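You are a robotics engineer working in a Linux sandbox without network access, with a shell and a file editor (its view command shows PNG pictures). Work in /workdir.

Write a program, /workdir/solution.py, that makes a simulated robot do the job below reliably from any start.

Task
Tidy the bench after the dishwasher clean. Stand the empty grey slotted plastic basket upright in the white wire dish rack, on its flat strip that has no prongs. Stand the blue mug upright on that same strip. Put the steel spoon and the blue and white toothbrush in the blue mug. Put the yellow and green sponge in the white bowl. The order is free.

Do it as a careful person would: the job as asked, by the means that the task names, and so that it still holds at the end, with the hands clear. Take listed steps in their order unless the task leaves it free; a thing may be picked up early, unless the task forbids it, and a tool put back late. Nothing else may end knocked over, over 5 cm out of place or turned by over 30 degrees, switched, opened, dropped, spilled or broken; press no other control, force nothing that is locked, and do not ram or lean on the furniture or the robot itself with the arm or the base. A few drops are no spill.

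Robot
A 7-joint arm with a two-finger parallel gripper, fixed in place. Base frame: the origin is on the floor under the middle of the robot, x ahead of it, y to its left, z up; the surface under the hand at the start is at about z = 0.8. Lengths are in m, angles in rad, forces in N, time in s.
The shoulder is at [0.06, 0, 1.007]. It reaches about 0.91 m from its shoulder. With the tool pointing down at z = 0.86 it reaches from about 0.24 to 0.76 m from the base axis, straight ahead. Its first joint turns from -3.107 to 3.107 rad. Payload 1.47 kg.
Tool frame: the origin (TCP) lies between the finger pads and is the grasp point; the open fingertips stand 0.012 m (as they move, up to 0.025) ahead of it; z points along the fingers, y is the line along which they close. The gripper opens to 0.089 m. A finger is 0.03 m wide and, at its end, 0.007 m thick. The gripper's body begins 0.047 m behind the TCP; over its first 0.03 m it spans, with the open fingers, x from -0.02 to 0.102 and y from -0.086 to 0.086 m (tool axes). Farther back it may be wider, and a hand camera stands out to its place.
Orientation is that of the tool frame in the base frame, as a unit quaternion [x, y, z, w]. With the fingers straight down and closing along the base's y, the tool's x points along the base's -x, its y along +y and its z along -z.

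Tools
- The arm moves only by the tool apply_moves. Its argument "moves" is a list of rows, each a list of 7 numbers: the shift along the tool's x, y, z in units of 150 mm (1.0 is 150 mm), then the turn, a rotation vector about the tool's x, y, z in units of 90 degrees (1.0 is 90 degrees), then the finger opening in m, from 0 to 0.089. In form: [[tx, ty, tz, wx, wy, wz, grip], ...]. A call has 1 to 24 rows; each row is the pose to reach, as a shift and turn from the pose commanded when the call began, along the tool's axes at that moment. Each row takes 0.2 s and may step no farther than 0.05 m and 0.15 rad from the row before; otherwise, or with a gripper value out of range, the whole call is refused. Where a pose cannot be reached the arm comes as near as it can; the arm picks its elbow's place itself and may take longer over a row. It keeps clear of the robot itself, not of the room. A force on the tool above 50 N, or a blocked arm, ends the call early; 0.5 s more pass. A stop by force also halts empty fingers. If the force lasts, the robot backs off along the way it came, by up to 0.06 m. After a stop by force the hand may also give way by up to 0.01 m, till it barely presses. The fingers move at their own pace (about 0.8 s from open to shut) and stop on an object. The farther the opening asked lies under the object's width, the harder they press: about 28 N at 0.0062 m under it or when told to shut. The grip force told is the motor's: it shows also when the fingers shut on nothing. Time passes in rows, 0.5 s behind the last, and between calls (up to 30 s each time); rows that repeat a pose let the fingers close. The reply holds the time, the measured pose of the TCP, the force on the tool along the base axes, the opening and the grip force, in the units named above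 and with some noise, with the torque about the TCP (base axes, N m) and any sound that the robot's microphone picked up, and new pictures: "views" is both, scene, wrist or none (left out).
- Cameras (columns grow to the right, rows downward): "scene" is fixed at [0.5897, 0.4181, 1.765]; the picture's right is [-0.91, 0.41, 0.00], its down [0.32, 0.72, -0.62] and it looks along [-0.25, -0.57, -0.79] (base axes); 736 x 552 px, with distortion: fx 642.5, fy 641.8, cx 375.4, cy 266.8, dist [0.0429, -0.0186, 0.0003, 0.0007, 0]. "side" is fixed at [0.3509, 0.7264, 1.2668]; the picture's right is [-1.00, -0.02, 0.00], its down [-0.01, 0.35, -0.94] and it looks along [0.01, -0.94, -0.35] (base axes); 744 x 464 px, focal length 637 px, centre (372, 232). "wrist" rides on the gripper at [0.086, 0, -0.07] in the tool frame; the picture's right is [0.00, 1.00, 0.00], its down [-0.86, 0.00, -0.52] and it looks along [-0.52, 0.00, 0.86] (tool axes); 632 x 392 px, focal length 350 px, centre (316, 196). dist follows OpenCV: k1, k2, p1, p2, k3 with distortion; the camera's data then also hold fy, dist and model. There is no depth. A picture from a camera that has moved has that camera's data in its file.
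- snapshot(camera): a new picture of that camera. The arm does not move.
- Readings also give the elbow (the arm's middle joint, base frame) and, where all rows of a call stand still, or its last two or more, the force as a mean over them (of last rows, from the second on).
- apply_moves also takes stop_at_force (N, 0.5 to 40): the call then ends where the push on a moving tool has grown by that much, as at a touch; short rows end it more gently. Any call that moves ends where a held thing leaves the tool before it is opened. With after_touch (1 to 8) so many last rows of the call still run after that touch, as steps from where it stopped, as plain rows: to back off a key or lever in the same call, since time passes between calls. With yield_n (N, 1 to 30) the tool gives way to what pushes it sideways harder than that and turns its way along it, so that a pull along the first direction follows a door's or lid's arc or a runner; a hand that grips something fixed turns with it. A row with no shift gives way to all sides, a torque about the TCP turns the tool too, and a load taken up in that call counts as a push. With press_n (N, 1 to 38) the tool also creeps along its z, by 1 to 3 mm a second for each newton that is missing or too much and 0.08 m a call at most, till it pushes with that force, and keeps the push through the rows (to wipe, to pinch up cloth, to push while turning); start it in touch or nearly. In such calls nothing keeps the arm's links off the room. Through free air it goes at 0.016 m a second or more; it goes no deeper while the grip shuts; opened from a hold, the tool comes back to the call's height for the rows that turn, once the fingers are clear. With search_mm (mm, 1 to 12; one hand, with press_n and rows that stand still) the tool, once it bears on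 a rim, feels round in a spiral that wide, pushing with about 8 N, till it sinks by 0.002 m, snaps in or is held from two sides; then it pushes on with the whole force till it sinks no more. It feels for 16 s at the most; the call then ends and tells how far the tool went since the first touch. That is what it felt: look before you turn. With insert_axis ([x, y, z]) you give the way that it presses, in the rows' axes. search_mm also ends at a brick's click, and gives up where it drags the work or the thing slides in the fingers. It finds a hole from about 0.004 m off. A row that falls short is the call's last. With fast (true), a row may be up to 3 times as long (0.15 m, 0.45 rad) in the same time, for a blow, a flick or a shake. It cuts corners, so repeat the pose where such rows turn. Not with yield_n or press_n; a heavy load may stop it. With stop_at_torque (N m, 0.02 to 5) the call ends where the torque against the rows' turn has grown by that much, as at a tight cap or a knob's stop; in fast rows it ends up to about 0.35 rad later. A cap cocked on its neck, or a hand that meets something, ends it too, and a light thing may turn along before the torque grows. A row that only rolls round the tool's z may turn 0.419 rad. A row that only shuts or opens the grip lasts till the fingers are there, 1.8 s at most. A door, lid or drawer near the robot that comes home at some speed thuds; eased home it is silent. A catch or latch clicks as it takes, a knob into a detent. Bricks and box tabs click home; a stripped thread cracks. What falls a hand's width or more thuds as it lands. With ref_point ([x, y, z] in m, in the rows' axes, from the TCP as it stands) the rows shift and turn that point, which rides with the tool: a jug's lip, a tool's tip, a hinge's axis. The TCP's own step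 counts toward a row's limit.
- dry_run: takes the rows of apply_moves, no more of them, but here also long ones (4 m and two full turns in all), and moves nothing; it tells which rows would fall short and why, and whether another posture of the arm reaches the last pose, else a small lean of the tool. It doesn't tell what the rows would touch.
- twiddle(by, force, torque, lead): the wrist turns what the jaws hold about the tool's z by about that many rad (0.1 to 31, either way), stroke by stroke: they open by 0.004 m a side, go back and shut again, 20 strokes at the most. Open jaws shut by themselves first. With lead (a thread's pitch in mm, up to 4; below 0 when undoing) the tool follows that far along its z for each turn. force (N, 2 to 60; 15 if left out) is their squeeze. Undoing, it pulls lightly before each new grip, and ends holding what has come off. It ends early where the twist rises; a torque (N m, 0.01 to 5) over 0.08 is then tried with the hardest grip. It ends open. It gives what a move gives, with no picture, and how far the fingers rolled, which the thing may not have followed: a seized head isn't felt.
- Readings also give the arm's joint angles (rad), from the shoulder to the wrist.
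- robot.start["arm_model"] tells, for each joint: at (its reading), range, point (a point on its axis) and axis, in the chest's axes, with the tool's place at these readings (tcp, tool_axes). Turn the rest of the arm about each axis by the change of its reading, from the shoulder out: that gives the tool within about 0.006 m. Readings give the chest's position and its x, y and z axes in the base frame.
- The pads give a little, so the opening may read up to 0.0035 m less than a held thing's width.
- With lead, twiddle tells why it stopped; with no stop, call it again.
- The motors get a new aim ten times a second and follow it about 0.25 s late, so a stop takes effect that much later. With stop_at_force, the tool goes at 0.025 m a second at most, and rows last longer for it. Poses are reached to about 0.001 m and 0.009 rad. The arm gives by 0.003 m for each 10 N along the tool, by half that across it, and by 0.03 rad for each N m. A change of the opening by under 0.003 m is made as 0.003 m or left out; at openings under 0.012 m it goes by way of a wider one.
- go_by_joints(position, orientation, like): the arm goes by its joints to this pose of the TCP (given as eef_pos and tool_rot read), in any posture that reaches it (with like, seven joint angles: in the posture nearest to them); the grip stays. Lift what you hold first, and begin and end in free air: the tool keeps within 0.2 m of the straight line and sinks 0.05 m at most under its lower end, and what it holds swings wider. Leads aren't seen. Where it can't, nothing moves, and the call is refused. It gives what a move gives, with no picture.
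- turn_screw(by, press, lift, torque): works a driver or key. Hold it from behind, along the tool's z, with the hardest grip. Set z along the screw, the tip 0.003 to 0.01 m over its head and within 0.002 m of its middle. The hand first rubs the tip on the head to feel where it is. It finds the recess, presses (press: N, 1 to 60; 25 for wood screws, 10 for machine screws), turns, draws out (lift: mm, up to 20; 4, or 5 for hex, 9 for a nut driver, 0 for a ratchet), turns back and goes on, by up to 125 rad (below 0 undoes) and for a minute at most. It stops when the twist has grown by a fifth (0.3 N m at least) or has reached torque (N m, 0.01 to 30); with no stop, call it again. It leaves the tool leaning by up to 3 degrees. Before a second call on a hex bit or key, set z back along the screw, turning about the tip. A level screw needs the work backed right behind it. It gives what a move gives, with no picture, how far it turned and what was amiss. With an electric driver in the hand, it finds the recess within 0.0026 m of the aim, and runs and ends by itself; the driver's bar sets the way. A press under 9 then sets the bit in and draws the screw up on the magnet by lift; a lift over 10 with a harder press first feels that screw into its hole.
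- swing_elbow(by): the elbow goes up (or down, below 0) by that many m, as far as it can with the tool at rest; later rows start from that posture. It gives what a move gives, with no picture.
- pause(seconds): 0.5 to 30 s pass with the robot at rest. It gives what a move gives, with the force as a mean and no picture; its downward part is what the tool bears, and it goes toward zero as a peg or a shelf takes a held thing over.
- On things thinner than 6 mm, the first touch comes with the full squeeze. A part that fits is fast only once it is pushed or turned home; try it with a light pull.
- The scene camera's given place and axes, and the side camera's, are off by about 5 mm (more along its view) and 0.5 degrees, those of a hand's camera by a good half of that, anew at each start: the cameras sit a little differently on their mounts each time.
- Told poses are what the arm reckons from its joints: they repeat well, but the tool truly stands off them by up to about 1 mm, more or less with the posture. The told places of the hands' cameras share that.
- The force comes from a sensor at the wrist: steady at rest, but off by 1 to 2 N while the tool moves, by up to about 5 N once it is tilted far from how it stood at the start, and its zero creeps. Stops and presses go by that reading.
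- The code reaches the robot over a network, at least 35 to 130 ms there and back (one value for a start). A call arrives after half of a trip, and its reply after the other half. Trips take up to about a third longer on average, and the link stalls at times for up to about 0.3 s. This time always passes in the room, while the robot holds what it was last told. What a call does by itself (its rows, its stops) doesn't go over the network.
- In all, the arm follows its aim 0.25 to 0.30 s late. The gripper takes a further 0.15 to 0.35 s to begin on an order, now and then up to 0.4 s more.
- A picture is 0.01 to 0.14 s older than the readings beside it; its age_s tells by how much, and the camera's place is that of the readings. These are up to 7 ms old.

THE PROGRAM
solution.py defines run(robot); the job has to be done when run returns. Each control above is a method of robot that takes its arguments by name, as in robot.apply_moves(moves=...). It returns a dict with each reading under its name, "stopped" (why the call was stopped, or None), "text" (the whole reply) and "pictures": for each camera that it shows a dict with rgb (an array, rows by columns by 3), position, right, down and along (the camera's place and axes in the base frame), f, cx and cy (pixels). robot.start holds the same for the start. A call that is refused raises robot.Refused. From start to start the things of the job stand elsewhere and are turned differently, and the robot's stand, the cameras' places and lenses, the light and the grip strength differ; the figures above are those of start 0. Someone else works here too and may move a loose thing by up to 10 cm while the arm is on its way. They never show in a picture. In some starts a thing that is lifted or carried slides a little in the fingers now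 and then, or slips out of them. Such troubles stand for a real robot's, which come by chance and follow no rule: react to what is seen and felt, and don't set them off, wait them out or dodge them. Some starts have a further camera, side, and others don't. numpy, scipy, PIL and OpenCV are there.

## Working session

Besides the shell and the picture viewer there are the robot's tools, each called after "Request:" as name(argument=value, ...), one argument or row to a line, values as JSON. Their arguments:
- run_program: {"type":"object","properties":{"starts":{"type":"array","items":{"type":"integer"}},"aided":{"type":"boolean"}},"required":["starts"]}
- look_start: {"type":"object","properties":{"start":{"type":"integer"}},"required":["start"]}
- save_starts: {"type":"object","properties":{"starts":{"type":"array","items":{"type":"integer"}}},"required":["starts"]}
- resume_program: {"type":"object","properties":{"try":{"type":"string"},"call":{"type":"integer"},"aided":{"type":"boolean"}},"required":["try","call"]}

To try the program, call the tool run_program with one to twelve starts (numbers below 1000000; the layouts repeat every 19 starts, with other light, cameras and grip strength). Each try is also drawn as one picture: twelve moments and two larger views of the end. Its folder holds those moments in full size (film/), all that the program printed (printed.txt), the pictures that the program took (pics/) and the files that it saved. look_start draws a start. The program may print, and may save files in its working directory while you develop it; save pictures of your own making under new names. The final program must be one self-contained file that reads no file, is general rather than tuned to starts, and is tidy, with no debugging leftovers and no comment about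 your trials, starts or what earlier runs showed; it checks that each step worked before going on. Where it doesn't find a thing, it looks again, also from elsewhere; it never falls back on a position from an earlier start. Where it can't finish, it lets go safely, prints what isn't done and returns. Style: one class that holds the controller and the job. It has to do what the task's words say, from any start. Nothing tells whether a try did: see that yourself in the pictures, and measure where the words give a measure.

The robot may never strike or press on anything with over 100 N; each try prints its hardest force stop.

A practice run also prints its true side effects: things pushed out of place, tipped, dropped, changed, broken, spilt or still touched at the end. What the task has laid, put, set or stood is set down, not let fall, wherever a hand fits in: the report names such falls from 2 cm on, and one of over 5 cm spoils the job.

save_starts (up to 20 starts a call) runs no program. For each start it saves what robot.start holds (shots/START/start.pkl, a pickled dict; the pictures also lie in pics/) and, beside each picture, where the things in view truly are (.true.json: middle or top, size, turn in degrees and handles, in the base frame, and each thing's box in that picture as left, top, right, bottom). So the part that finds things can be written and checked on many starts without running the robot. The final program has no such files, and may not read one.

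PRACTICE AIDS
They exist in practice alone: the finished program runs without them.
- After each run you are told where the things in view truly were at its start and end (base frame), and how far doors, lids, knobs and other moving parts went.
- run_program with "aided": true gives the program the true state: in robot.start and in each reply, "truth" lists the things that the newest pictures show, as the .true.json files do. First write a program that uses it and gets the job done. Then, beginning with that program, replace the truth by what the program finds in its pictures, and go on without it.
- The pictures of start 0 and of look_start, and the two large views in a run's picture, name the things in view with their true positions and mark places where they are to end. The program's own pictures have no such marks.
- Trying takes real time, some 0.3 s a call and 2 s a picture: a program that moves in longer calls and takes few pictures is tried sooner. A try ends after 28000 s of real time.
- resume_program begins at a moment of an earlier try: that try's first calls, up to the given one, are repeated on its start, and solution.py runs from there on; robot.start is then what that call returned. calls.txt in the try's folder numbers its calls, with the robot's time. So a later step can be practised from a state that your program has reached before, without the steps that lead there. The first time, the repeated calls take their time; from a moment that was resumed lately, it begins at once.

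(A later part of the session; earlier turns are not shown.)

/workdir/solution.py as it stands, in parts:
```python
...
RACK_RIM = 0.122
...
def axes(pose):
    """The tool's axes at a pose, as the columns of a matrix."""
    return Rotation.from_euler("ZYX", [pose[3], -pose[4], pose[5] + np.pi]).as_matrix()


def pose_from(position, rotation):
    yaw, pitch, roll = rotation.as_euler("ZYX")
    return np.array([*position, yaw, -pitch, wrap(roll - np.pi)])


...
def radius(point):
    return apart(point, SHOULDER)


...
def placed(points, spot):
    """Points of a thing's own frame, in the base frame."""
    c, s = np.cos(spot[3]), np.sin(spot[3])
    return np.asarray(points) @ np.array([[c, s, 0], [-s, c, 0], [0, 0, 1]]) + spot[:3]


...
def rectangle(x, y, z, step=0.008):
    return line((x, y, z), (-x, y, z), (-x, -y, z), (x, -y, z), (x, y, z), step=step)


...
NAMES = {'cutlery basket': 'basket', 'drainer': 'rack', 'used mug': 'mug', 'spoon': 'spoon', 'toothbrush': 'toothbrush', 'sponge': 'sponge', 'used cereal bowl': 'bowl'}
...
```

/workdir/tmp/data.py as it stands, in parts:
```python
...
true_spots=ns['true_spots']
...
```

```bash
cd /workdir && sed -n 421,900p src/c_job.py; cat src/z_aided.py
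```

```text
        self.move(at_height(grasp, self.here()[2] + 0.0015))

    def put_utensil(self, name):
        self.find(name)
        grasp, *carry, over, inside, down = self.approach(name, lambda spot: self.plan_utensil(name, spot), 0.032)
        if self.feel(shifted(grasp, [0, 0, 0.006])):
            raise RuntimeError(f"the fingers met something beside the {name}")
        self.touch_bench(grasp)
        if abs(grasp[5]) > 0.1:
            self.fingers(0.018)
            self.touch_bench(grasp)
        self.grip(name, 0, (0.001, 0.017))
        self.move(*carry)
        self.check_unmoved("mug")
        # A spoon that has rolled onto its edge hangs with its bowl ahead of the fingers.
        sag = 0.015 if self.state["gripper_width"] < 0.006 else 0.0
        over, inside, down = (backed(pose, sag) for pose in (over, inside, down))
        self.move(over)
        if self.feel(inside, force=4):
            raise RuntimeError(f"the {name} met the mug's rim")
        if not self.feel(down, force=4):
            self.feel(shifted(down, [0, 0, -0.015]), step=0.002, force=4)
        self.release(0.035)
        self.leans[name] = down[3]
        del self.known[name]
        self.withdraw(0.02, 0.07)
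        self.move(np.r_[self.here()[:2], CLEAR, down[3], np.radians(30), 0])

    def plan_sponge(self, spot):
        bowl = self.known["bowl"]
        others = self.obstacles("sponge")
        plans = []
        for turn, pitch, twist in itertools.product((0, np.pi), np.radians([0, 15, 30]), np.radians([0, -20, 20])):
            grasp = eased(np.r_[spot[:3] + [0, 0, 0.03], spot[3] + turn, pitch, 0])
            down = eased(np.r_[bowl[:3] - 0.008 * heading(azimuth(bowl)) + [0, 0, BOWL_FLOOR + 0.03],
                               azimuth(bowl) + twist, grasp[4], 0])
            route = [eased(shifted(grasp, [0, 0, 0.12])), grasp, eased(at_height(grasp, 0.96)),
                     eased(at_height(down, 0.96)), down]
            cost = pitch + abs(twist) + 1.5 * abs(down[4] - grasp[4]) + abs(grasp[5]) + 0.1 * abs(to_polar(grasp)[3])
            plans.append((cost + crowding(grasp, WIDE, others), route))
        return self.best(plans)

    def put_sponge(self):
        grasp, *carry, down = self.approach("sponge", self.plan_sponge, WIDE)
        if self.feel(grasp):
            raise RuntimeError("the fingers met something beside the sponge")
        self.grip("sponge", 0.042, (0.035, 0.07))
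        self.move(*carry, step=0.02)
        self.check_unmoved("bowl")
        self.set_down(down, 0.072, beyond=0.005)
        self.known["sponge"] = self.known["bowl"] + [0, 0, BOWL_FLOOR, 0]
        self.withdraw(0.04, 0.06)

    def stands_on_strip(self, name):
        if self.slots is None:
            self.find("rack")
            self.choose_slots()
        spot = self.find(name)
        along, across, _ = relative(spot, self.known["rack"])
        aligned = name == "mug" or abs(turn_between(name, spot, self.known["rack"])) < 0.25
        return aligned and abs(across + STRIP) < 0.025 and abs(along) < 0.17

    def stands_in_mug(self, name):
        """Seen from above, a utensil breaks up the mug's even floor; the toothbrush shows blue."""
        mug = self.find("mug")
        floor = np.vstack([ring(r, MUG_HEIGHT - 0.01) for r in np.arange(0.003, 0.022, 0.003)])
        mouth = np.vstack([floor, ring(0.025, MUG_HEIGHT), ring(0.029, MUG_HEIGHT)])
        light = sample([self.view], placed(floor, mug)[None])[0, :, LIGHT]
        blue = sample([self.view], placed(mouth, mug)[None])[0, :, BLUE]
        if name not in self.leans:
            return False
        return blue.mean() > 0.04 if name == "toothbrush" else np.ptp(np.percentile(light, [10, 90])) > 0.58

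    def lies_in_bowl(self, name):
        bowl = self.find("bowl")
        return apart(self.find(name), bowl) < 0.04

    def ensure(self, check, step):
        """Does a step until its check holds; returns what stood in the way, or None."""
        trouble = None
        for attempt in range(ATTEMPTS + 1):
            try:
                if check():
                    return None
                trouble = trouble or "it did not end up there"
                if attempt < ATTEMPTS:
                    step()
            except LookupError as error:
                return str(error)
            except (RuntimeError, self.robot.Refused) as error:
                trouble = str(error)
                self.recover()
        return trouble

    def tidy(self):
        self.survey()
        pose = from_polar([azimuth(self.here()), 0.45, 1.2, 0, np.radians(31), 0])
        self.by_joints(pose, self.posture(pose))
        jobs = {
            "the basket on the rack's strip": (lambda: self.stands_on_strip("basket"), self.stand_basket),
            "the mug on the rack's strip": (lambda: self.stands_on_strip("mug"), self.stand_mug),
            "the sponge in the bowl": (lambda: self.lies_in_bowl("sponge"), self.put_sponge),
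            "the spoon in the mug": (lambda: self.stands_in_mug("spoon"), lambda: self.put_utensil("spoon")),
            "the toothbrush in the mug": (lambda: self.stands_in_mug("toothbrush"), lambda: self.put_utensil("toothbrush")),
        }
        for _ in range(2):
            troubles = {job: self.ensure(*parts) for job, parts in jobs.items()}
        with contextlib.suppress(RuntimeError, self.robot.Refused):
            self.travel(from_polar([0, 0.42, 1.2, 0, 0.3, 0]))
        for job, trouble in troubles.items():
            if trouble:
                print(f"Not done: {job} ({trouble}).")


def run(robot):
    BenchTidier(robot).tidy()

import pickle
NAMES = {'cutlery basket': 'basket', 'drainer': 'rack', 'used mug': 'mug', 'spoon': 'spoon', 'toothbrush': 'toothbrush', 'sponge': 'sponge', 'used cereal bowl': 'bowl'}
def true_spots(things):
    out = {}
    for t in things:
        n = NAMES.get(t['name'])
        if not n: continue
        if n == 'sponge':
            c = np.array(t['corners']); e = max((c[1] - c[0])[:2], (c[2] - c[1])[:2], key=np.linalg.norm)
            out[n] = np.r_[t['centre'][:2], t['centre'][2] - .016, np.arctan2(e[1], e[0]) % np.pi]; continue
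        y = np.radians(t['yaw'])
        if n == 'rack': out[n] = np.r_[(np.array(t['top']) + STRIP * heading(y + np.pi / 2))[:2], .8, y]; continue
        p = np.r_[t['centre'][:2], max(t['foot_top_z'][0], .8)]
        if n == 'mug': p -= .019 * heading(y)
        if n == 'basket': y += np.pi / 2
        if n == 'toothbrush': y += np.pi; p[2] = .8
        out[n] = np.r_[p, y]
    return out
class Aided(BenchTidier):
    """Logs only; the truth is never used to act."""
    def note(self, *a):
        print(f'[{len(self.robot.log)} t={self.state["time"]:.0f}]', *a)
    def recover(self):
        self.note('TROUBLE', sys.exc_info()[1], '|', self.state.get('stopped'), self.here().round(3)); self.robot.snapshot(camera='scene')
        super().recover()
    def matches(self, name, view, centre, span):
        found = super().matches(name, view, centre, span)
        last = self.robot.log[-1][2] if self.robot.log else self.robot.start
        t = true_spots(last.get('truth') or []).get(name)
        e = '' if t is None else f'err {apart(t, found[0][1])*1000:.0f}mm {np.degrees(turn_between(name, t, found[0][1])):.0f}deg'
        self.note('match', name, span, f'{found[0][0]:.2f}', found[0][1].round(3), e, f'z={self.here()[2]:.2f}')
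        return found
    def grip(self, *a):
        try: super().grip(*a)
        finally: self.note('grip', a[0], self.state['gripper_width'], self.state['grip_force'])
    def feel(self, goal, **k):
        t = super().feel(goal, **k)
        self.note('feel', self.holding, t, (self.here() - goal)[:3].round(4), self.state['wrist_force'], self.state['gripper_width'])
        return t
    def release(self, o):
        if self.holding: self.note('release', self.holding, self.here().round(3))
        super().release(o)
class Logged:
    def __init__(self, robot):
        self.robot, self.start, self.Refused, self.log = robot, robot.start, robot.Refused, []
    def __getattr__(self, name):
        def call(**k):
            r = getattr(self.robot, name)(**k)
            self.log.append((name, k, {a: b for a, b in r.items() if a != 'text'}))
            return r
        return call
import sys
def run(robot):
    sys.stdout = open('debug.txt', 'w', buffering=1)
    np.set_printoptions(precision=3, suppress=True)
    robot = Logged(robot)
    try: Aided(robot).tidy()
    finally: pickle.dump((robot.start, robot.log), open('log.pkl', 'wb'))
```

```bash
cd /workdir && ls runs | tail -20; cat tmp/sheet.py; grep -n "" runs/007_start16/debug.txt | sed -n 1,200p | cut -c1-170
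```

```text
005_start3
005_start4
005_start5
005_start9
006_start0
006_start10
006_start11
006_start13
006_start15
006_start6
006_start7
006_start8
007_start1
007_start10
007_start13
007_start15
007_start16
007_start17
007_start18
007_start8
import sys,pickle,cv2,numpy as np
st,log=pickle.load(open(sys.argv[1]+'/log.pkl','rb'))
a,b=(int(sys.argv[2]),int(sys.argv[3])) if len(sys.argv)>3 else (0,9999)
W=int(sys.argv[4]) if len(sys.argv)>4 else 380
ims=[]
for i,(n,k,r) in enumerate(log):
    for c,p in r.get('pictures',{}).items():
        if a<=i+1<=b:
            im=cv2.resize(p['rgb'][:,:,::-1],(W,W*62//100),interpolation=cv2.INTER_AREA); cv2.putText(im,str(i+1),(3,16),0,.55,(0,0,255),2); ims.append(im)
n=max(1,1600//W)
while len(ims)%n: ims.append(ims[0]*0)
cv2.imwrite('tmp/a.jpg',np.vstack([np.hstack(ims[i:i+n]) for i in range(0,len(ims),n)]),[1,88])
1:[0 t=0] match rack 0.7 0.77 [ 0.493 -0.577  0.8    4.71 ] err 7mm -0deg z=1.19
2:[0 t=0] match bowl 0.7 0.60 [ 0.725 -0.214  0.8   -0.021] err 6mm -0deg z=1.19
3:[0 t=0] match basket 0.7 0.74 [ 0.534 -0.21   0.8    3.06 ] err 9mm 0deg z=1.19
4:[0 t=0] match mug 0.7 0.85 [0.375 0.011 0.8   4.525] err 6mm 7deg z=1.19
5:[0 t=0] match sponge 0.7 0.70 [ 0.724 -0.01   0.8    1.859] err 20mm -88deg z=1.19
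6:[0 t=0] match toothbrush 0.7 1.00 [ 0.262 -0.096  0.8    1.276] err 4mm 1deg z=1.19
7:[4 t=11] match rack 0.13 1.10 [ 0.49  -0.573  0.8    4.706] err 3mm -0deg z=1.10
8:[7 t=16] match basket 0.13 0.95 [ 0.528 -0.2    0.8    3.058] err 2mm 0deg z=1.10
9:[10 t=19] match basket 0.13 1.05 [ 0.528 -0.203  0.8    3.05 ] err 1mm -0deg z=1.09
10:[11 t=23] feel None False [-0.001 -0.    -0.   ] [0.4, -0.1, 0.3] 0.0602
11:[12 t=23] match basket 0.13 0.88 [ 0.528 -0.198  0.8    3.054] err 4mm -0deg z=1.02
12:[13 t=26] feel None False [-0.     0.001 -0.   ] [0.5, 0.4, 0.1] 0.0602
13:[14 t=28] grip basket 0.0096 26.1
14:[17 t=38] feel basket False [ 0.001 -0.001  0.001] [0.6, 0.2, -1.1] 0.0096
15:[18 t=40] feel basket True [ 0.    -0.001  0.012] [0.2, 0.4, -0.2] 0.0096
16:[18 t=40] release basket [ 0.408 -0.612  0.996 -1.573  0.262  0.005]
17:[24 t=48] match basket 0.13 0.85 [ 0.404 -0.614  0.824  1.566] err 4mm -0deg z=1.10
18:[27 t=54] match mug 0.13 0.82 [0.378 0.016 0.8   4.297] err 5mm -6deg z=1.10
19:[30 t=57] match mug 0.13 0.85 [0.374 0.016 0.8   3.801] err 2mm -34deg z=1.00
20:[33 t=62] match mug 0.13 0.77 [0.374 0.016 0.8   4.318] err 2mm -5deg z=1.00
21:[36 t=66] match mug 0.13 0.84 [0.374 0.016 0.8   3.801] err 1mm -34deg z=1.00
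22:[39 t=70] match mug 0.13 0.78 [0.374 0.015 0.8   4.318] err 2mm -5deg z=1.00
23:[42 t=74] match mug 0.13 0.84 [0.374 0.016 0.8   3.808] err 1mm -34deg z=1.00
24:[42 t=74] TROUBLE the mug does not stay where it was seen | None [ 0.387 -0.017  0.998  0.387 -0.004 -0.001]
25:[49 t=82] match mug 0.13 0.82 [0.375 0.016 0.8   4.361] err 2mm -2deg z=1.10
26:[52 t=85] match mug 0.13 0.88 [0.374 0.016 0.8   3.752] err 2mm -37deg z=1.00
27:[55 t=90] match mug 0.13 0.79 [0.374 0.014 0.8   4.311] err 3mm -5deg z=1.00
28:[58 t=94] match mug 0.13 0.84 [0.374 0.016 0.8   3.759] err 1mm -37deg z=1.00
29:[61 t=99] match mug 0.13 0.78 [0.374 0.014 0.8   4.311] err 3mm -5deg z=1.00
30:[64 t=103] match mug 0.13 0.84 [0.374 0.016 0.8   3.808] err 1mm -34deg z=1.00
31:[64 t=103] TROUBLE the mug does not stay where it was seen | None [ 0.388 -0.017  0.997  0.38   0.002 -0.002]
32:[71 t=110] match mug 0.13 0.83 [0.378 0.016 0.8   4.283] err 4mm -7deg z=1.10
33:[74 t=114] match mug 0.13 0.83 [0.374 0.016 0.8   4.255] err 1mm -8deg z=1.00
34:[75 t=118] feel None False [0.001 0.001 0.001] [0.0, 0.4, 0.3] 0.0397
35:[76 t=118] match mug 0.13 0.65 [0.376 0.016 0.8   4.02 ] err 3mm -22deg z=0.93
36:[77 t=121] feel None False [-0.  0.  0.] [0.0, 0.4, 0.2] 0.0397
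37:[78 t=122] grip mug 0.0077 26.6
38:[81 t=134] feel mug False [-0.    -0.    -0.001] [0.2, -0.2, -2.5] 0.0077
39:[82 t=137] feel mug False [-0.  0. -0.] [-0.3, 0.1, -2.7] 0.0077
40:[83 t=138] feel mug True [0.    0.    0.013] [0.3, 0.3, -1.0] 0.0077
41:[83 t=138] release mug [ 0.44  -0.445  0.902  1.124  0.     0.004]
42:[90 t=150] match mug 0.13 0.91 [ 0.411 -0.433  0.824  5.083] err 5mm -4deg z=1.10
43:[93 t=154] match bowl 0.13 0.99 [ 0.72  -0.21   0.8   -0.042] err 1mm -0deg z=1.10
44:[97 t=158] match sponge 0.13 1.00 [0.745 0.002 0.8   0.28 ] err 4mm 1deg z=1.10
45:[100 t=162] match sponge 0.13 0.99 [0.74  0.004 0.8   0.262] err 3mm 0deg z=0.95
46:[101 t=165] feel None False [-0.  0.  0.] [0.3, -0.2, 0.4] 0.089
47:[102 t=165] match sponge 0.13 0.95 [0.734 0.    0.8   0.254] err 7mm -0deg z=0.88
48:[103 t=168] feel None True [ 0.001 -0.     0.012] [0.1, 0.5, 1.7] 0.089
49:[103 t=168] TROUBLE the fingers met something beside the sponge | stopped in row 11: the force on the tool changed by as much as was asked; the commanded pose now lies
50:[110 t=176] match bowl 0.13 0.99 [ 0.719 -0.21   0.8   -0.032] err 1mm 0deg z=1.10
51:[113 t=179] match sponge 0.13 1.00 [0.744 0.002 0.8   0.293] err 4mm 2deg z=1.10
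52:[116 t=182] match sponge 0.13 1.00 [0.739 0.004 0.8   0.28 ] err 4mm 1deg z=0.95
53:[117 t=186] feel None False [-0.002  0.    -0.003] [0.5, -0.1, 0.4] 0.089
54:[118 t=186] match sponge 0.13 0.94 [ 0.735 -0.002  0.8    0.27 ] err 7mm 0deg z=0.88
55:[119 t=188] feel None True [0.002 0.    0.012] [1.0, -0.2, 1.3] 0.089
56:[119 t=188] TROUBLE the fingers met something beside the sponge | stopped in row 10: the force on the tool changed by as much as was asked; the commanded pose now lies
57:[126 t=197] match bowl 0.13 0.99 [ 0.719 -0.21   0.8    0.111] err 1mm 0deg z=1.10
58:[129 t=200] match sponge 0.13 1.00 [0.742 0.002 0.8   0.277] err 1mm 1deg z=1.10
59:[132 t=204] match sponge 0.13 1.00 [ 0.742 -0.001  0.8    0.262] err 3mm 0deg z=0.95
60:[133 t=207] feel None False [-0.001  0.    -0.001] [0.4, 0.6, 0.0] 0.089
61:[134 t=207] match sponge 0.13 0.95 [0.734 0.001 0.8   0.262] err 7mm 0deg z=0.88
62:[135 t=210] feel None True [ 0.001 -0.     0.012] [-0.4, -0.2, 1.1] 0.089
63:[135 t=210] TROUBLE the fingers met something beside the sponge | stopped in row 10: the force on the tool changed by as much as was asked; the commanded pose now lies
64:[142 t=218] match bowl 0.13 0.99 [ 0.719 -0.21   0.8    0.084] err 1mm -0deg z=1.10
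65:[145 t=220] match sponge 0.13 1.00 [0.744 0.001 0.8   3.355] err 3mm -3deg z=1.10
66:[148 t=224] match sponge 0.13 0.99 [0.74  0.002 0.8   0.27 ] err 1mm 0deg z=0.95
67:[149 t=229] feel None False [-0.001  0.    -0.002] [0.3, 0.2, 0.4] 0.089
68:[150 t=229] match sponge 0.13 0.94 [0.734 0.002 0.8   3.393] err 7mm -1deg z=0.88
69:[151 t=232] feel None True [ 0.002 -0.001  0.012] [0.0, -0.3, 1.4] 0.089
70:[151 t=232] TROUBLE the fingers met something beside the sponge | stopped in row 10: the force on the tool changed by as much as was asked; the commanded pose now lies
71:[158 t=241] match bowl 0.13 0.99 [ 0.719 -0.21   0.8    0.058] err 1mm 0deg z=1.10
72:[161 t=245] match sponge 0.13 1.00 [0.741 0.002 0.8   0.264] err 1mm 0deg z=1.10
73:[164 t=248] match sponge 0.13 1.00 [0.74  0.001 0.8   0.249] err 1mm -1deg z=0.95
74:[165 t=252] feel None False [ 0.    -0.    -0.001] [0.5, 0.4, 0.4] 0.089
75:[166 t=252] match sponge 0.13 0.94 [ 0.735 -0.001  0.8    0.267] err 6mm 0deg z=0.88
76:[167 t=255] feel None True [ 0.001 -0.     0.011] [-0.3, 0.2, 1.4] 0.089
77:[167 t=255] TROUBLE the fingers met something beside the sponge | stopped in row 10: the force on the tool changed by as much as was asked; the commanded pose now lies
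78:[174 t=262] match bowl 0.13 0.99 [ 0.719 -0.21   0.8   -0.021] err 1mm -0deg z=1.10
79:[177 t=265] match sponge 0.13 1.00 [0.744 0.002 0.8   3.355] err 3mm -3deg z=1.10
80:[181 t=271] match mug 0.13 0.89 [ 0.411 -0.433  0.824  5.21 ] err 5mm 4deg z=1.10
81:[182 t=271] match spoon 0.7 0.98 [ 0.376 -0.274  0.8    6.22 ] err 10mm 0deg z=1.10
82:[185 t=275] match spoon 0.13 0.96 [ 0.372 -0.267  0.8    6.252] err 4mm 2deg z=1.10
83:[189 t=283] match spoon 0.13 0.98 [ 0.368 -0.266  0.8    6.22 ] err 2mm 0deg z=0.94
84:[190 t=287] feel None False [-0.001  0.    -0.   ] [0.1, 0.2, 0.2] 0.032
85:[191 t=287] match spoon 0.13 0.96 [ 0.368 -0.266  0.8    6.224] err 2mm 1deg z=0.87
86:[192 t=289] feel None False [ 0.001 -0.     0.001] [0.1, 0.4, 0.2] 0.032
87:[193 t=291] feel None True [ 0.001 -0.001  0.007] [0.2, 0.4, 0.7] 0.032
88:[195 t=294] grip spoon 0.0112 25.9
89:[197 t=302] TROUBLE the spoon slipped from the fingers | stopped in row 10: the held thing left the tool; the commanded pose is now the measured one [ 0.51  -0.176  1.
90:[205 t=314] match mug 0.13 0.90 [ 0.411 -0.433  0.824  5.21 ] err 5mm 4deg z=1.10
91:[208 t=316] match spoon 0.13 0.80 [ 0.448 -0.259  0.8    1.607] err 7mm 1deg z=1.10
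92:[211 t=318] match spoon 0.13 0.80 [ 0.449 -0.261  0.8    1.584] err 9mm -0deg z=1.10
93:[214 t=323] match spoon 0.13 0.68 [ 0.448 -0.267  0.8    1.598] err 15mm 1deg z=0.94
94:[215 t=327] feel None False [-0.001 -0.     0.   ] [-0.2, 0.2, 0.4] 0.0323
95:[216 t=327] match spoon 0.13 0.12 [ 0.445 -0.147  0.8    4.734] err 105mm -180deg z=0.88
96:[219 t=331] match spoon 0.13 0.80 [ 0.449 -0.26   0.8    1.584] err 8mm -0deg z=1.10
97:[222 t=336] match spoon 0.13 0.68 [ 0.448 -0.267  0.8    1.603] err 15mm 1deg z=0.94
98:[223 t=339] feel None False [0.001 0.    0.001] [-0.2, 0.4, 0.6] 0.0323
99:[224 t=339] match spoon 0.13 0.11 [ 0.428 -0.143  0.8    4.981] err 111mm -166deg z=0.88
100:[227 t=343] match spoon 0.13 0.80 [ 0.449 -0.259  0.8    1.584] err 7mm -0deg z=1.10
101:[231 t=349] match spoon 0.13 0.70 [ 0.449 -0.268  0.8    1.607] err 17mm 1deg z=0.95
102:[232 t=353] feel None False [-0.001 -0.001 -0.   ] [0.0, 0.5, 0.5] 0.0317
103:[233 t=353] match spoon 0.13 0.07 [ 0.523 -0.192  0.8    3.206] err 95mm 93deg z=0.87
104:[236 t=357] match spoon 0.13 0.80 [ 0.448 -0.26   0.8    1.579] err 8mm -1deg z=1.10
105:[239 t=362] match spoon 0.13 0.70 [ 0.448 -0.268  0.8    1.603] err 16mm 1deg z=0.94
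106:[240 t=366] feel None False [ 0.    -0.001  0.001] [0.3, 0.6, 0.2] 0.032
107:[241 t=366] match spoon 0.13 0.10 [ 0.374 -0.192  0.8    6.121] err 95mm -100deg z=0.88
108:[244 t=370] match spoon 0.13 0.80 [ 0.45  -0.26   0.8    1.589] err 8mm 0deg z=1.10
109:[247 t=375] match spoon 0.13 0.69 [ 0.446 -0.267  0.8    1.575] err 15mm -1deg z=0.94
110:[248 t=379] feel None False [-0.001  0.    -0.001] [-0.4, 0.3, 0.5] 0.0323
111:[249 t=379] match spoon 0.13 0.19 [ 0.521 -0.217  0.8    3.075] err 81mm 85deg z=0.87
112:[252 t=383] match spoon 0.13 0.80 [ 0.45  -0.26   0.8    1.589] err 9mm 0deg z=1.10
113:[252 t=383] TROUBLE the spoon does not stay where it was seen | None [ 0.416 -0.238  1.1   -0.593  0.544  0.001]
114:[259 t=391] match mug 0.13 0.89 [ 0.411 -0.432  0.824  5.21 ] err 4mm 4deg z=1.10
115:[262 t=394] match spoon 0.13 0.81 [ 0.449 -0.26   0.8    1.579] err 9mm -1deg z=1.10
116:[265 t=398] match spoon 0.13 0.68 [ 0.448 -0.268  0.8    1.598] err 16mm 1deg z=0.94
117:[266 t=402] feel None False [-0.     0.    -0.001] [-0.3, 0.4, 0.5] 0.032
118:[267 t=402] match spoon 0.13 0.08 [ 0.523 -0.197  0.8    3.164] err 93mm 90deg z=0.87
119:[270 t=406] match spoon 0.13 0.81 [ 0.448 -0.26   0.8    1.579] err 8mm -1deg z=1.10
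120:[273 t=411] match spoon 0.13 0.70 [ 0.448 -0.268  0.8    1.598] err 16mm 1deg z=0.94
121:[274 t=415] feel None False [ 0.    -0.001 -0.   ] [-0.7, 0.2, 0.4] 0.032
122:[275 t=415] match spoon 0.13 0.08 [ 0.372 -0.188  0.8    6.154] err 100mm -98deg z=0.87
123:[278 t=419] match spoon 0.13 0.80 [ 0.449 -0.258  0.8    1.584] err 6mm -0deg z=1.10
124:[281 t=424] match spoon 0.13 0.70 [ 0.448 -0.269  0.8    1.598] err 17mm 1deg z=0.95
125:[282 t=427] feel None False [0. 0. 0.] [-0.3, 0.4, 0.6] 0.032
126:[283 t=427] match spoon 0.13 0.11 [ 0.497 -0.207  0.8    3.056] err 67mm 84deg z=0.88
127:[286 t=432] match spoon 0.13 0.81 [ 0.449 -0.258  0.8    1.584] err 7mm -0deg z=1.10
128:[289 t=436] match spoon 0.13 0.70 [ 0.446 -0.269  0.8    1.565] err 17mm -1deg z=0.94
129:[290 t=440] feel None False [-0.001  0.001  0.001] [-0.2, 0.2, 0.4] 0.0323
130:[291 t=440] match spoon 0.13 0.14 [ 0.519 -0.213  0.8    3.089] err 81mm 86deg z=0.88
131:[294 t=444] match spoon 0.13 0.80 [ 0.448 -0.262  0.8    1.589] err 10mm 0deg z=1.10
132:[297 t=449] match spoon 0.13 0.69 [ 0.446 -0.266  0.8    1.579] err 15mm -1deg z=0.94
133:[298 t=453] feel None False [-0.001 -0.    -0.   ] [-0.2, 0.2, 0.0] 0.0317
134:[299 t=453] match spoon 0.13 0.19 [ 0.52  -0.217  0.8    3.079] err 81mm 85deg z=0.87
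135:[302 t=457] match spoon 0.13 0.81 [ 0.448 -0.258  0.8    1.579] err 7mm -1deg z=1.10
136:[302 t=457] TROUBLE the spoon does not stay where it was seen | None [ 0.414 -0.24   1.1   -0.6    0.543  0.005]
137:[309 t=464] match mug 0.13 0.90 [ 0.411 -0.433  0.824  5.068] err 5mm -5deg z=1.10
138:[312 t=467] match spoon 0.13 0.80 [ 0.449 -0.261  0.8    1.589] err 9mm 0deg z=1.10
139:[315 t=472] match spoon 0.13 0.69 [ 0.446 -0.266  0.8    1.575] err 14mm -1deg z=0.95
140:[316 t=476] feel None False [-0.     0.001 -0.001] [-0.4, 0.2, 0.4] 0.032
141:[317 t=476] match spoon 0.13 0.19 [ 0.446 -0.145  0.8    4.729] err 107mm 180deg z=0.87
142:[320 t=480] match spoon 0.13 0.80 [ 0.448 -0.26   0.8    1.584] err 9mm -0deg z=1.10
143:[323 t=485] match spoon 0.13 0.69 [ 0.448 -0.266  0.8    1.598] err 15mm 1deg z=0.94
144:[324 t=488] feel None False [ 0.     0.    -0.001] [-0.3, 0.2, 0.5] 0.032
145:[325 t=488] match spoon 0.13 0.10 [ 0.446 -0.147  0.8    4.72 ] err 105mm 179deg z=0.87
146:[328 t=493] match spoon 0.13 0.80 [ 0.45  -0.26   0.8    1.598] err 8mm 1deg z=1.10
147:[331 t=498] match spoon 0.13 0.71 [ 0.446 -0.268  0.8    1.565] err 16mm -1deg z=0.95
148:[332 t=501] feel None False [0.001 0.    0.   ] [-0.6, 0.2, 0.2] 0.032
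149:[333 t=501] match spoon 0.13 0.18 [ 0.519 -0.211  0.8    3.093] err 82mm 86deg z=0.88
150:[336 t=506] match spoon 0.13 0.80 [ 0.45  -0.26   0.8    1.589] err 9mm 0deg z=1.10
151:[339 t=511] match spoon 0.13 0.69 [ 0.448 -0.268  0.8    1.607] err 17mm 1deg z=0.94
152:[340 t=514] feel None False [-0.001 -0.001  0.   ] [-0.2, 0.4, 0.4] 0.0323
153:[341 t=514] match spoon 0.13 0.24 [ 0.561 -0.22   0.8    3.215] err 118mm 93deg z=0.88
154:[344 t=519] match spoon 0.13 0.80 [ 0.449 -0.26   0.8    1.579] err 8mm -1deg z=1.10
155:[347 t=523] match spoon 0.13 0.70 [ 0.448 -0.268  0.8    1.603] err 16mm 1deg z=0.94
156:[348 t=527] feel None False [ 0.    -0.001  0.   ] [-0.8, 0.4, 0.5] 0.0323
157:[349 t=527] match spoon 0.13 0.09 [ 0.374 -0.19   0.8    6.112] err 96mm -101deg z=0.88
158:[352 t=531] match spoon 0.13 0.80 [ 0.449 -0.26   0.8    1.584] err 8mm -0deg z=1.10
159:[352 t=531] TROUBLE the spoon does not stay where it was seen | None [ 0.416 -0.238  1.1   -0.591  0.531 -0.001]
160:[359 t=538] match mug 0.13 0.90 [ 0.411 -0.433  0.824  5.21 ] err 5mm 4deg z=1.10
161:[362 t=541] match spoon 0.13 0.80 [ 0.449 -0.26   0.8    1.579] err 8mm -1deg z=1.10
162:[365 t=546] match spoon 0.13 0.70 [ 0.448 -0.268  0.8    1.593] err 16mm 0deg z=0.94
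163:[366 t=550] feel None False [ 0.    -0.001 -0.   ] [-0.4, 0.5, 0.5] 0.032
164:[367 t=550] match spoon 0.13 0.18 [ 0.526 -0.213  0.8    3.075] err 87mm 85deg z=0.87
165:[370 t=554] match spoon 0.13 0.80 [ 0.449 -0.258  0.8    1.579] err 7mm -1deg z=1.10
166:[373 t=559] match spoon 0.13 0.71 [ 0.446 -0.27   0.8    1.57 ] err 18mm -1deg z=0.95
167:[374 t=563] feel None False [-0.001  0.    -0.   ] [-0.2, -0.1, 0.3] 0.032
168:[375 t=563] match spoon 0.13 0.08 [ 0.374 -0.191  0.8    6.107] err 96mm -101deg z=0.87
169:[378 t=567] match spoon 0.13 0.81 [ 0.449 -0.26   0.8    1.584] err 8mm -0deg z=1.10
170:[381 t=572] match spoon 0.13 0.70 [ 0.447 -0.268  0.8    1.584] err 17mm -0deg z=0.94
171:[382 t=576] feel None False [ 0.001 -0.001  0.001] [-0.2, 0.3, 0.2] 0.0323
172:[383 t=576] match spoon 0.13 0.13 [ 0.448 -0.147  0.8    4.682] err 105mm 177deg z=0.88
173:[386 t=580] match spoon 0.13 0.80 [ 0.448 -0.259  0.8    1.579] err 7mm -1deg z=1.10
174:[390 t=586] match spoon 0.13 0.71 [ 0.447 -0.267  0.8    1.584] err 15mm -0deg z=0.95
175:[391 t=590] feel None False [-0.    -0.001 -0.   ] [-0.2, 0.4, 0.0] 0.0323
176:[392 t=590] match spoon 0.13 0.08 [ 0.374 -0.19   0.8    6.093] err 97mm -102deg z=0.87
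177:[395 t=594] match spoon 0.13 0.81 [ 0.45  -0.26   0.8    1.589] err 8mm 0deg z=1.10
178:[399 t=600] match spoon 0.13 0.70 [ 0.448 -0.268  0.8    1.598] err 17mm 1deg z=0.95
179:[400 t=604] feel None False [-0.001 -0.001 -0.   ] [-0.1, 0.3, 0.2] 0.0323
180:[401 t=604] match spoon 0.13 0.07 [ 0.372 -0.188  0.8   -0.131] err 99mm -98deg z=0.87
181:[404 t=608] match spoon 0.13 0.80 [ 0.449 -0.26   0.8    1.579] err 9mm -1deg z=1.10
182:[404 t=608] TROUBLE the spoon does not stay where it was seen | None [ 0.416 -0.237  1.1   -0.589  0.542 -0.003]
183:[412 t=616] match mug 0.13 0.90 [ 0.411 -0.433  0.824  5.217] err 5mm 4deg z=1.10
184:[415 t=618] match mug 0.13 0.89 [ 0.41  -0.433  0.824  5.217] err 4mm 4deg z=1.10
185:[418 t=622] match toothbrush 0.13 0.95 [ 0.264 -0.094  0.8    1.265] err 5mm 0deg z=1.10
186:[422 t=629] match toothbrush 0.13 0.98 [ 0.26  -0.098  0.8    1.23 ] err 4mm -1deg z=0.95
187:[423 t=634] feel None False [-0. -0. -0.] [0.0, 0.1, 0.4] 0.0323
188:[424 t=634] match toothbrush 0.13 0.96 [ 0.256 -0.094  0.8    1.23 ] err 3mm -1deg z=0.88
189:[425 t=636] feel None False [-0.001  0.    -0.   ] [-0.4, 0.2, 0.1] 0.0323
190:[426 t=638] feel None True [ 0.    -0.     0.007] [-0.3, 0.2, 0.7] 0.0323
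191:[428 t=640] grip toothbrush 0.0096 26.2
192:[429 t=642] TROUBLE the toothbrush slipped from the fingers | stopped in row 5: the held thing left the tool; the commanded pose is now the measured one [ 0.34  -0.12
193:[437 t=653] match mug 0.13 0.89 [ 0.411 -0.433  0.824  5.203] err 5mm 3deg z=1.10
194:[440 t=657] match toothbrush 0.13 1.00 [ 0.297 -0.103  0.8    1.4  ] err 4mm 1deg z=1.10
195:[444 t=663] match toothbrush 0.13 1.01 [ 0.293 -0.105  0.8    1.354] err 3mm -1deg z=0.94
196:[445 t=667] feel None False [ 0.    -0.001  0.001] [-0.1, 0.1, 0.4] 0.0317
197:[446 t=667] match toothbrush 0.13 1.01 [ 0.291 -0.105  0.8    1.338] err 3mm -2deg z=0.88
198:[447 t=669] feel None False [-0.001  0.    -0.   ] [-0.3, -0.3, 0.6] 0.0317
199:[448 t=671] feel None True [-0.001  0.     0.007] [-0.3, 0.4, 1.3] 0.0317
200:[450 t=674] grip toothbrush 0.0096 26.1
```

```bash
cd /workdir && python3 - <<'E'
import pickle,cv2,numpy as np
st,log=pickle.load(open('runs/007_start16/log.pkl','rb'))
ims=[]
for i in (27,30,33,97,100,102,104,208,214,216):
    n,k,r=log[i-1]
    for c,p in r.get('pictures',{}).items():
        im=cv2.resize(p['rgb'][:,:,::-1],(520,322),interpolation=cv2.INTER_AREA); cv2.putText(im,str(i),(3,16),0,.55,(0,0,255),2); ims.append(im)
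while len(ims)%3: ims.append(ims[0]*0)
cv2.imwrite('tmp/a.jpg',np.vstack([np.hstack(ims[i:i+3]) for i in range(0,len(ims),3)]),[1,88])
for t in log[102][2]['truth']: print(t)
E
```

```text
{'name': 'cutlery basket', 'centre': [0.408, -0.613, 0.915], 'size': [0.091, 0.21, 0.182], 'yaw': 180.0, 'tilt': 0, 'foot_top_z': [0.824, 1.006], 'handles': [[0.408, -0.613, 0.999]]}
{'name': 'drainer', 'top': [0.407, -0.57, 0.824], 'size': [0.38, 0.134], 'yaw': -90.0}
{'name': 'used mug', 'centre': [0.417, -0.446, 0.872], 'size': [0.116, 0.078, 0.095], 'yaw': -65.0, 'tilt': 0, 'foot_top_z': [0.824, 0.919], 'handles': [[0.44, -0.495, 0.879]]}
{'name': 'spoon', 'centre': [0.369, -0.266, 0.809], 'size': [0.189, 0.039, 0.018], 'yaw': -4.0, 'tilt': 14, 'foot_top_z': [0.795, 0.823], 'handles': [[0.343, -0.264, 0.809]]}
{'name': 'toothbrush', 'centre': [0.259, -0.094, 0.808], 'size': [0.19, 0.015, 0.017], 'yaw': -108.0, 'tilt': 0, 'foot_top_z': [0.8, 0.817], 'handles': [[0.27, -0.058, 0.804]]}
{'name': 'sponge', 'centre': [0.741, 0.001, 0.816], 'corners': [[0.792, -0.016, 0.803], [0.776, 0.041, 0.803], [0.69, 0.018, 0.817], [0.706, -0.04, 0.803]], 'top_z': 0.832}
{'name': 'used cereal bowl', 'centre': [0.72, -0.21, 0.834], 'size': [0.15, 0.148, 0.068], 'yaw': -90.0, 'tilt': 0, 'foot_top_z': [0.8, 0.868]}
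{'name': 'dishwasher salt tub', 'centre': [0.861, 0.03, 0.852], 'size': [0.084, 0.084, 0.105], 'yaw': -90.0, 'tilt': 0, 'foot_top_z': [0.8, 0.905]}
{'name': 'dishwasher salt lid', 'centre': [0.861, 0.03, 0.902], 'size': [0.092, 0.09, 0.014], 'yaw': -90.0, 'tilt': 0, 'foot_top_z': [0.895, 0.909]}
{'name': 'vinegar bottle', 'centre': [0.87, -0.1, 0.916], 'size': [0.066, 0.066, 0.233], 'yaw': -90.0, 'tilt': 0, 'foot_top_z': [0.8, 1.033]}
{'name': 'baking soda tub', 'centre': [0.8, 0.18, 0.849], 'size': [0.094, 0.094, 0.098], 'yaw': -90.0, 'tilt': 0, 'foot_top_z': [0.8, 0.898]}
{'name': 'baking soda lid', 'centre': [0.8, 0.18, 0.895], 'size': [0.102, 0.1, 0.014], 'yaw': -90.0, 'tilt': 0, 'foot_top_z': [0.888, 0.901]}
{'name': 'measuring cup', 'centre': [0.574, 0.157, 0.828], 'size': [0.14, 0.081, 0.055], 'yaw': -125.0, 'tilt': 0, 'foot_top_z': [0.8, 0.855], 'handles': [[0.548, 0.119, 0.852]]}
{'name': 'lid', 'centre': [0.87, -0.1, 1.027], 'size': [0.032, 0.032, 0.018], 'yaw': -90.0, 'tilt': 0, 'foot_top_z': [1.018, 1.036]}
{'name': 'spray bottle', 'centre': [0.88, -0.24, 0.935], 'size': [0.111, 0.058, 0.27], 'yaw': -90.0, 'tilt': 0, 'foot_top_z': [0.8, 1.07]}
{'name': 'spray bottle trigger', 'centre': [0.88, -0.204, 1.025], 'handles': [[0.88, -0.197, 1.02]], 'moves': 'turns', 'axis': [-1.0, 0.0, 0.0], 'pivot': [0.88, -0.208, 1.048], 'now': -0.0, 'shut_open': [0.0, 20.0]}
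```

View /workdir/tmp/a.jpg

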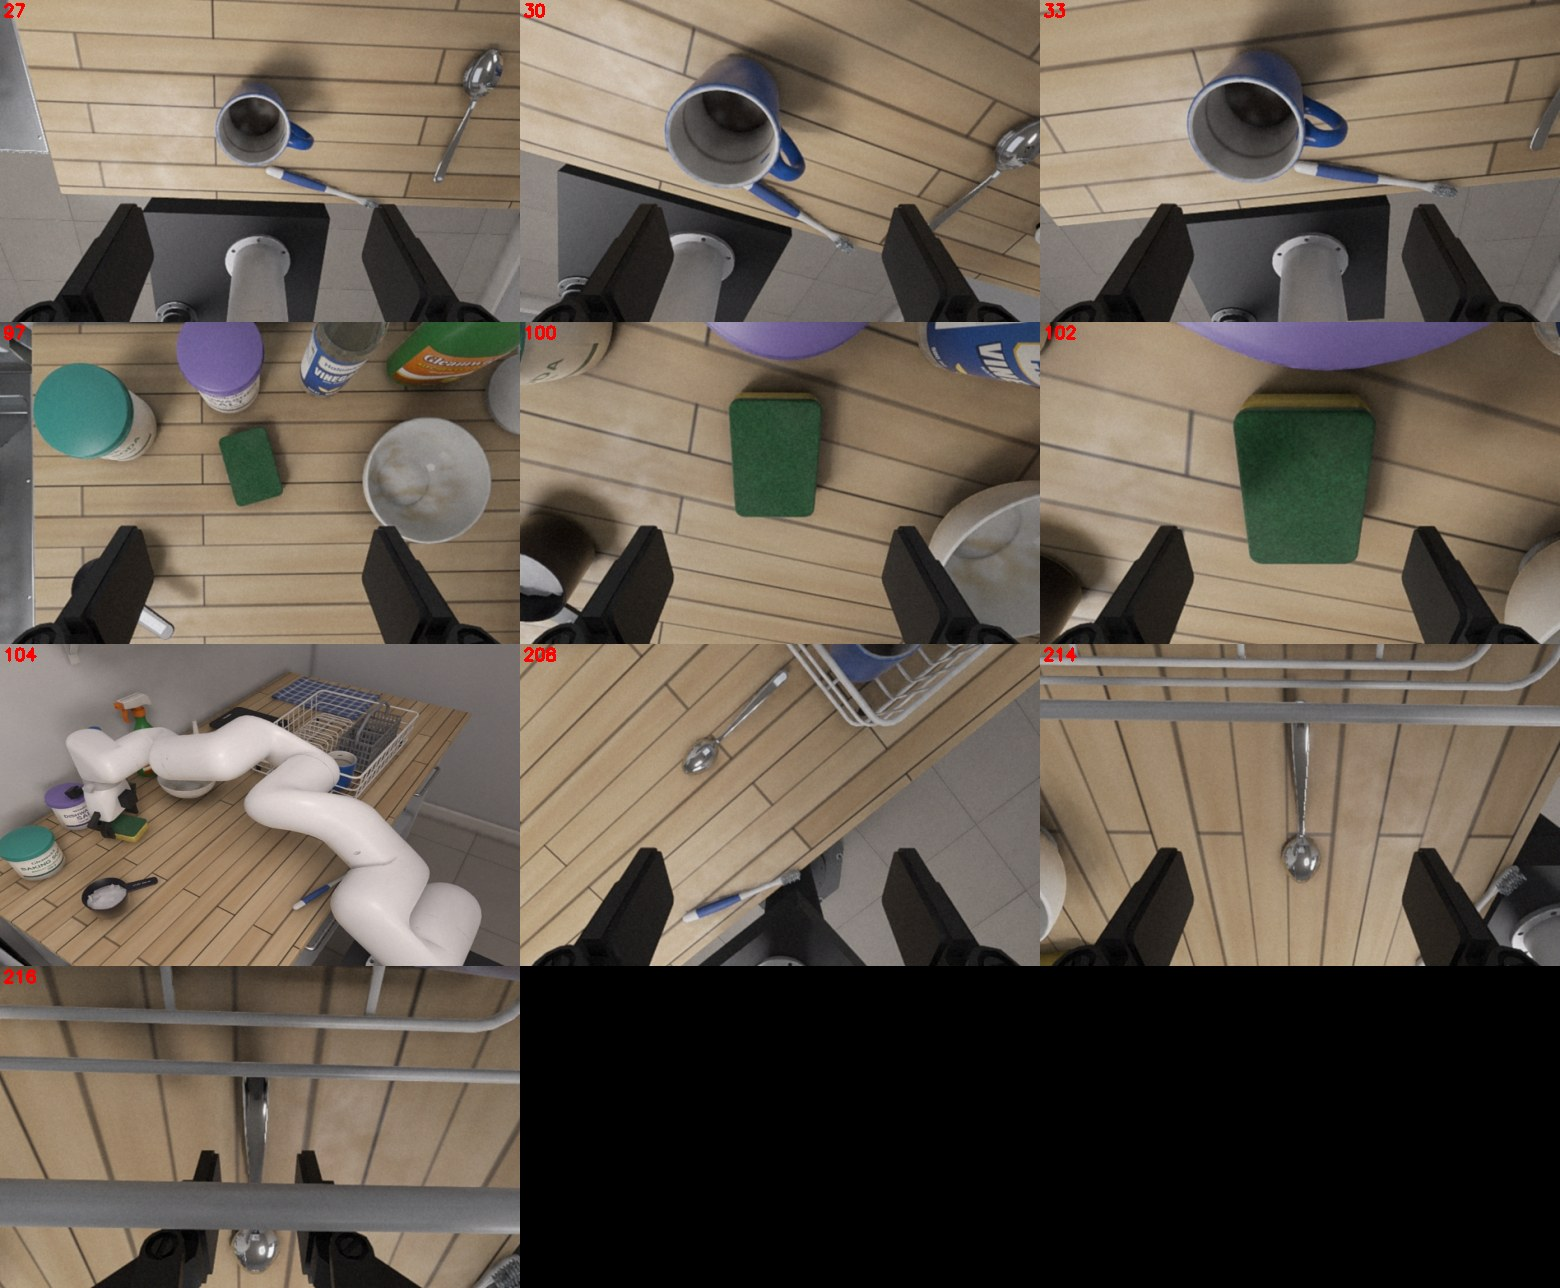

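```bash
cd /workdir && for d in runs/00[5-7]*; do echo "$d: $(grep -h 'slipped' $d/debug.txt 2>/dev/null | sed -E 's/.*t=([0-9]+)\] TROUBLE the ([a-z]+) slipped.*\[([^]]*)\]$/\2@\1 [\3]/' | tr '\n' ';' | cut -c1-330)"; done; cat tmp/inhand.py | head -40; cat tmp/plantest.py
```

```text
runs/005_start1: 
runs/005_start12: 
runs/005_start14: 
runs/005_start2: 
runs/005_start3: 
runs/005_start4: 
runs/005_start5: 
runs/005_start9: 
runs/006_start0: 
runs/006_start10: [194 t=343] TROUBLE the toothbrush slipped from the fingers;
runs/006_start11: 
runs/006_start13: [113 t=197] TROUBLE the toothbrush slipped from the fingers;
runs/006_start15: 
runs/006_start6: 
runs/006_start7: 
runs/006_start8: [118 t=198] TROUBLE the toothbrush slipped from the fingers;
runs/007_start1: 
runs/007_start10: 
runs/007_start13: basket@36 [ 0.745  0.044  1.132 -0.93   0.624  0.284];spoon@186 [ 0.456  0.282  1.171 -0.256  1.397  0.005];
runs/007_start15: 
runs/007_start16: spoon@302 [ 0.51  -0.176  1.17  -1.058  1.393 -0.01 ];toothbrush@642 [ 0.34  -0.128  0.88  -1.597  0.317  0.006];toothbrush@675 [ 0.384 -0.12   0.887 -1.429  0.38  -0.006];
runs/007_start17: spoon@169 [ 0.377 -0.183  0.875 -2.706  0.263 -0.001];
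runs/007_start18: 
runs/007_start8: 
import sys; sys.path.insert(0,'tmp')
from data import *
np.set_printoptions(precision=0,suppress=True,linewidth=200)
for path in sorted(glob.glob(sys.argv[1])):
    st,log=pickle.load(open(path+'/log.pkl','rb')); held=None; out=[]
    for i,(n,k,r) in enumerate(log):
        if 'eef_pos' not in r: continue
        R=Rotation.from_quat(r['tool_rot']); T={ns['NAMES'].get(t['name']):t for t in r.get('truth',[]) if 'centre' in t}
        loc={m:1000*R.inv().apply(np.array(t['centre'])-r['eef_pos']) for m,t in T.items() if m and m!='bowl'}
        g=r['grip_force']>2 and r['gripper_width']>.0015
        if g and held is None and loc:
            m=min(loc,key=lambda m:np.linalg.norm(loc[m]-([0,0,80] if m=='basket' else [0,0,20]))); held=[m,loc[m],r['time'],r['gripper_width'],loc[m],'']
        elif g and held:
            m=held[0]
            if m in loc and (np.abs(loc[m]-held[4]).max()>3.5 or abs(r['gripper_width']-held[3])>.002):
                held[5]+=f" [{i+1}] +{r['time']-held[2]:.0f}s {loc[m]-held[4]} w{r['gripper_width']*1000:.0f}"; held[4]=loc[m]; held[3]=r['gripper_width']
        elif held:
            slip='left the tool' in (r.get('stopped') or '')
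            if held[5] or slip: out.append(f"\n   {held[0]}{held[5]}"+(f" SLIP [{i+1}] +{r['time']-held[2]:.0f}s z={r['eef_pos'][2]:.2f} {r.get('heard')}" if slip else ''))
            held=None
    print(path,*out)
import sys,glob,json,pickle,time
sys.path.insert(0,'/workdir')
from solution import *
np.set_printoptions(precision=2,suppress=True,linewidth=200)
class R: pass
for s in range(19):
    r=R(); r.start=pickle.load(open(f'shots/{s}/start.pkl','rb'))
    j=BenchTidier(r)
    j.known=true_spots([t for f in glob.glob(f'shots/{s}/pics/*.true.json') for t in json.load(open(f))['things']])
    j.choose_slots(); out=[]; t0=time.time()
    def d(p): c=to_polar(p); return f'({np.degrees(c[0]):.0f} {c[1]:.2f} {c[2]:.2f} {np.degrees(c[3]):.0f} {np.degrees(c[4]):.0f} {np.degrees(c[5]):.0f})'
    for n,f,op in [('basket',j.plan_basket,.06),('mug',j.plan_mug,.04),('sponge',j.plan_sponge,.089),('spoon',lambda p:j.plan_utensil('spoon',p),.032),('toothbrush',lambda p:j.plan_utensil('toothbrush',p),.032)]:
        try:
            route=f(j.known[n])
            if n in UTENSILS: out.append(f"{n[:5]} {d(route[1])}{d(route[3])}{d(route[4])}>{np.degrees(to_polar(route[-1])[3]):.0f},{clearance(route[-1],.03,j.obstacles(n))*1000:.0f}")
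            elif n=='mug': out.append(f"mug {clearance(route[-1],.03,j.obstacles(n))*1000:.0f}")
            if n=='basket': j.known[n]=np.r_[j.on_strip(j.slots[n]),j.known['rack'][3]]
            elif n=='mug': j.known[n]=np.r_[j.on_strip(j.slots[n]),j.known[n][3]+route[-1][3]-route[1][3]]
            elif n=='sponge': j.known[n]=j.known['bowl']+[0,0,.025,0]
            else: j.known.pop(n); j.leans[n]=route[-1][3]
        except RuntimeError as e: out.append(n+' FAIL '+str(e))
    print(s,*out,f'{time.time()-t0:.1f}s')
```

```bash
cd /workdir && cat tmp/data.py; python3 - <<'E'
import sys,glob,json,pickle
sys.path.insert(0,'/workdir')
from solution import *
np.set_printoptions(precision=3,suppress=True,linewidth=200)
st,log=pickle.load(open('runs/007_start13/log.pkl','rb'))
for i,(n,k,r) in enumerate(log):
    if r.get('stopped') and 'force' in r['stopped'] and i>125 and i<200:
        T=true_spots(r['truth']); P=pose_from(r['eef_pos'],Rotation.from_quat(r['tool_rot']))
        pts=placed(rectangle(.207,.157,RACK_RIM,.002),T['rack']); loc=(pts-P[:3])@axes(P); loc=loc[np.abs(loc[:,1])<.03]; loc=loc[np.abs(loc[:,0])<.2]
        print(i+1,P,loc[[0,len(loc)//2,-1]] if len(loc) else None,r['wrist_force'])
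for s in range(19):
    things={t['name']:t for f in glob.glob(f'shots/{s}/pics/*.true.json') for t in json.load(open(f))['things']}
    T=true_spots(things.values())
    print(s,' '.join(f"{n[:5]}({p[0]:.2f},{p[1]:.2f})" for n,p in T.items()),'|',' '.join(f"{n.split()[0][:5]}({t['centre'][0]:.2f},{t['centre'][1]:.2f},{t['foot_top_z'][1]-.8:.2f})" for n,t in things.items() if n not in NAMES and 'foot_top_z' in t and 'lid' not in n and .8<t['foot_top_z'][1] and t['foot_top_z'][0]<.85 and radius(np.array(t['centre']))<.86))
E
```

```text
import sys,glob,json,pickle,os
sys.path.insert(0,'/workdir'); sys.path.insert(0,'/workdir/tmp')
import numpy as np, cv2
ns={}
exec(open('/workdir/src/a_geometry.py').read(),ns)
src=open('/workdir/src/z_aided.py').read()
exec(src[:src.index('class Aided')],ns)
true_spots=ns['true_spots']
def start(s):
    d=pickle.load(open(f'/workdir/shots/{s}/start.pkl','rb'))
    T=true_spots([t for f in glob.glob(f'/workdir/shots/{s}/pics/*.true.json') for t in json.load(open(f))['things']])
    return d,T
def runpics(path):
    st,log=pickle.load(open(path+'/log.pkl','rb')); out=[]; last=st
    for i,(n,k,r) in enumerate(log):
        if 'gripper_width' in r: last=r
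        for c,p in r.get('pictures',{}).items():
            out.append(dict(i=i+1,cam=c,pic=p,T=true_spots(r.get('truth',[])),state=last))
    return st,out
exec(open('/workdir/src/b_vision.py').read(),ns)
from scipy.spatial.transform import Rotation
def view(pic,state,cam='wrist',rack=None):
    hid=()
    if cam=='wrist': hid=ns['finger_outlines'](ns['pose_from'](state['eef_pos'],Rotation.from_quat(state['tool_rot'])),state['gripper_width'])
    if rack is not None: hid=list(hid)+[ns['placed'](ns['OUTLINES']['rack'],rack)]
    return ns['masked'](ns['classify'](pic),*hid)
SYM={'basket':2,'sponge':2,'bowl':1000}
def err(n,s,t):
    k=SYM.get(n,1); return np.linalg.norm(s[:2]-t[:2])*1000, abs(np.degrees(ns['wrap']((s[3]-t[3])*k)/k))
def draw(v,n,spot,im=None):
    if im is None: im=v['rgb'][:,:,::-1].copy()
    k,w,P=ns['TEMPLATES'][n]
    for (x,y),ww in zip(ns['project'](v,ns['placed'](P,spot)),w): cv2.circle(im,(int(round(x)),int(round(y))),1,(0,255,0) if ww>0 else (0,0,255),-1)
    return imTraceback (most recent call last):
  File "<stdin>", line 9, in <module>
KeyError: 'rack'
```

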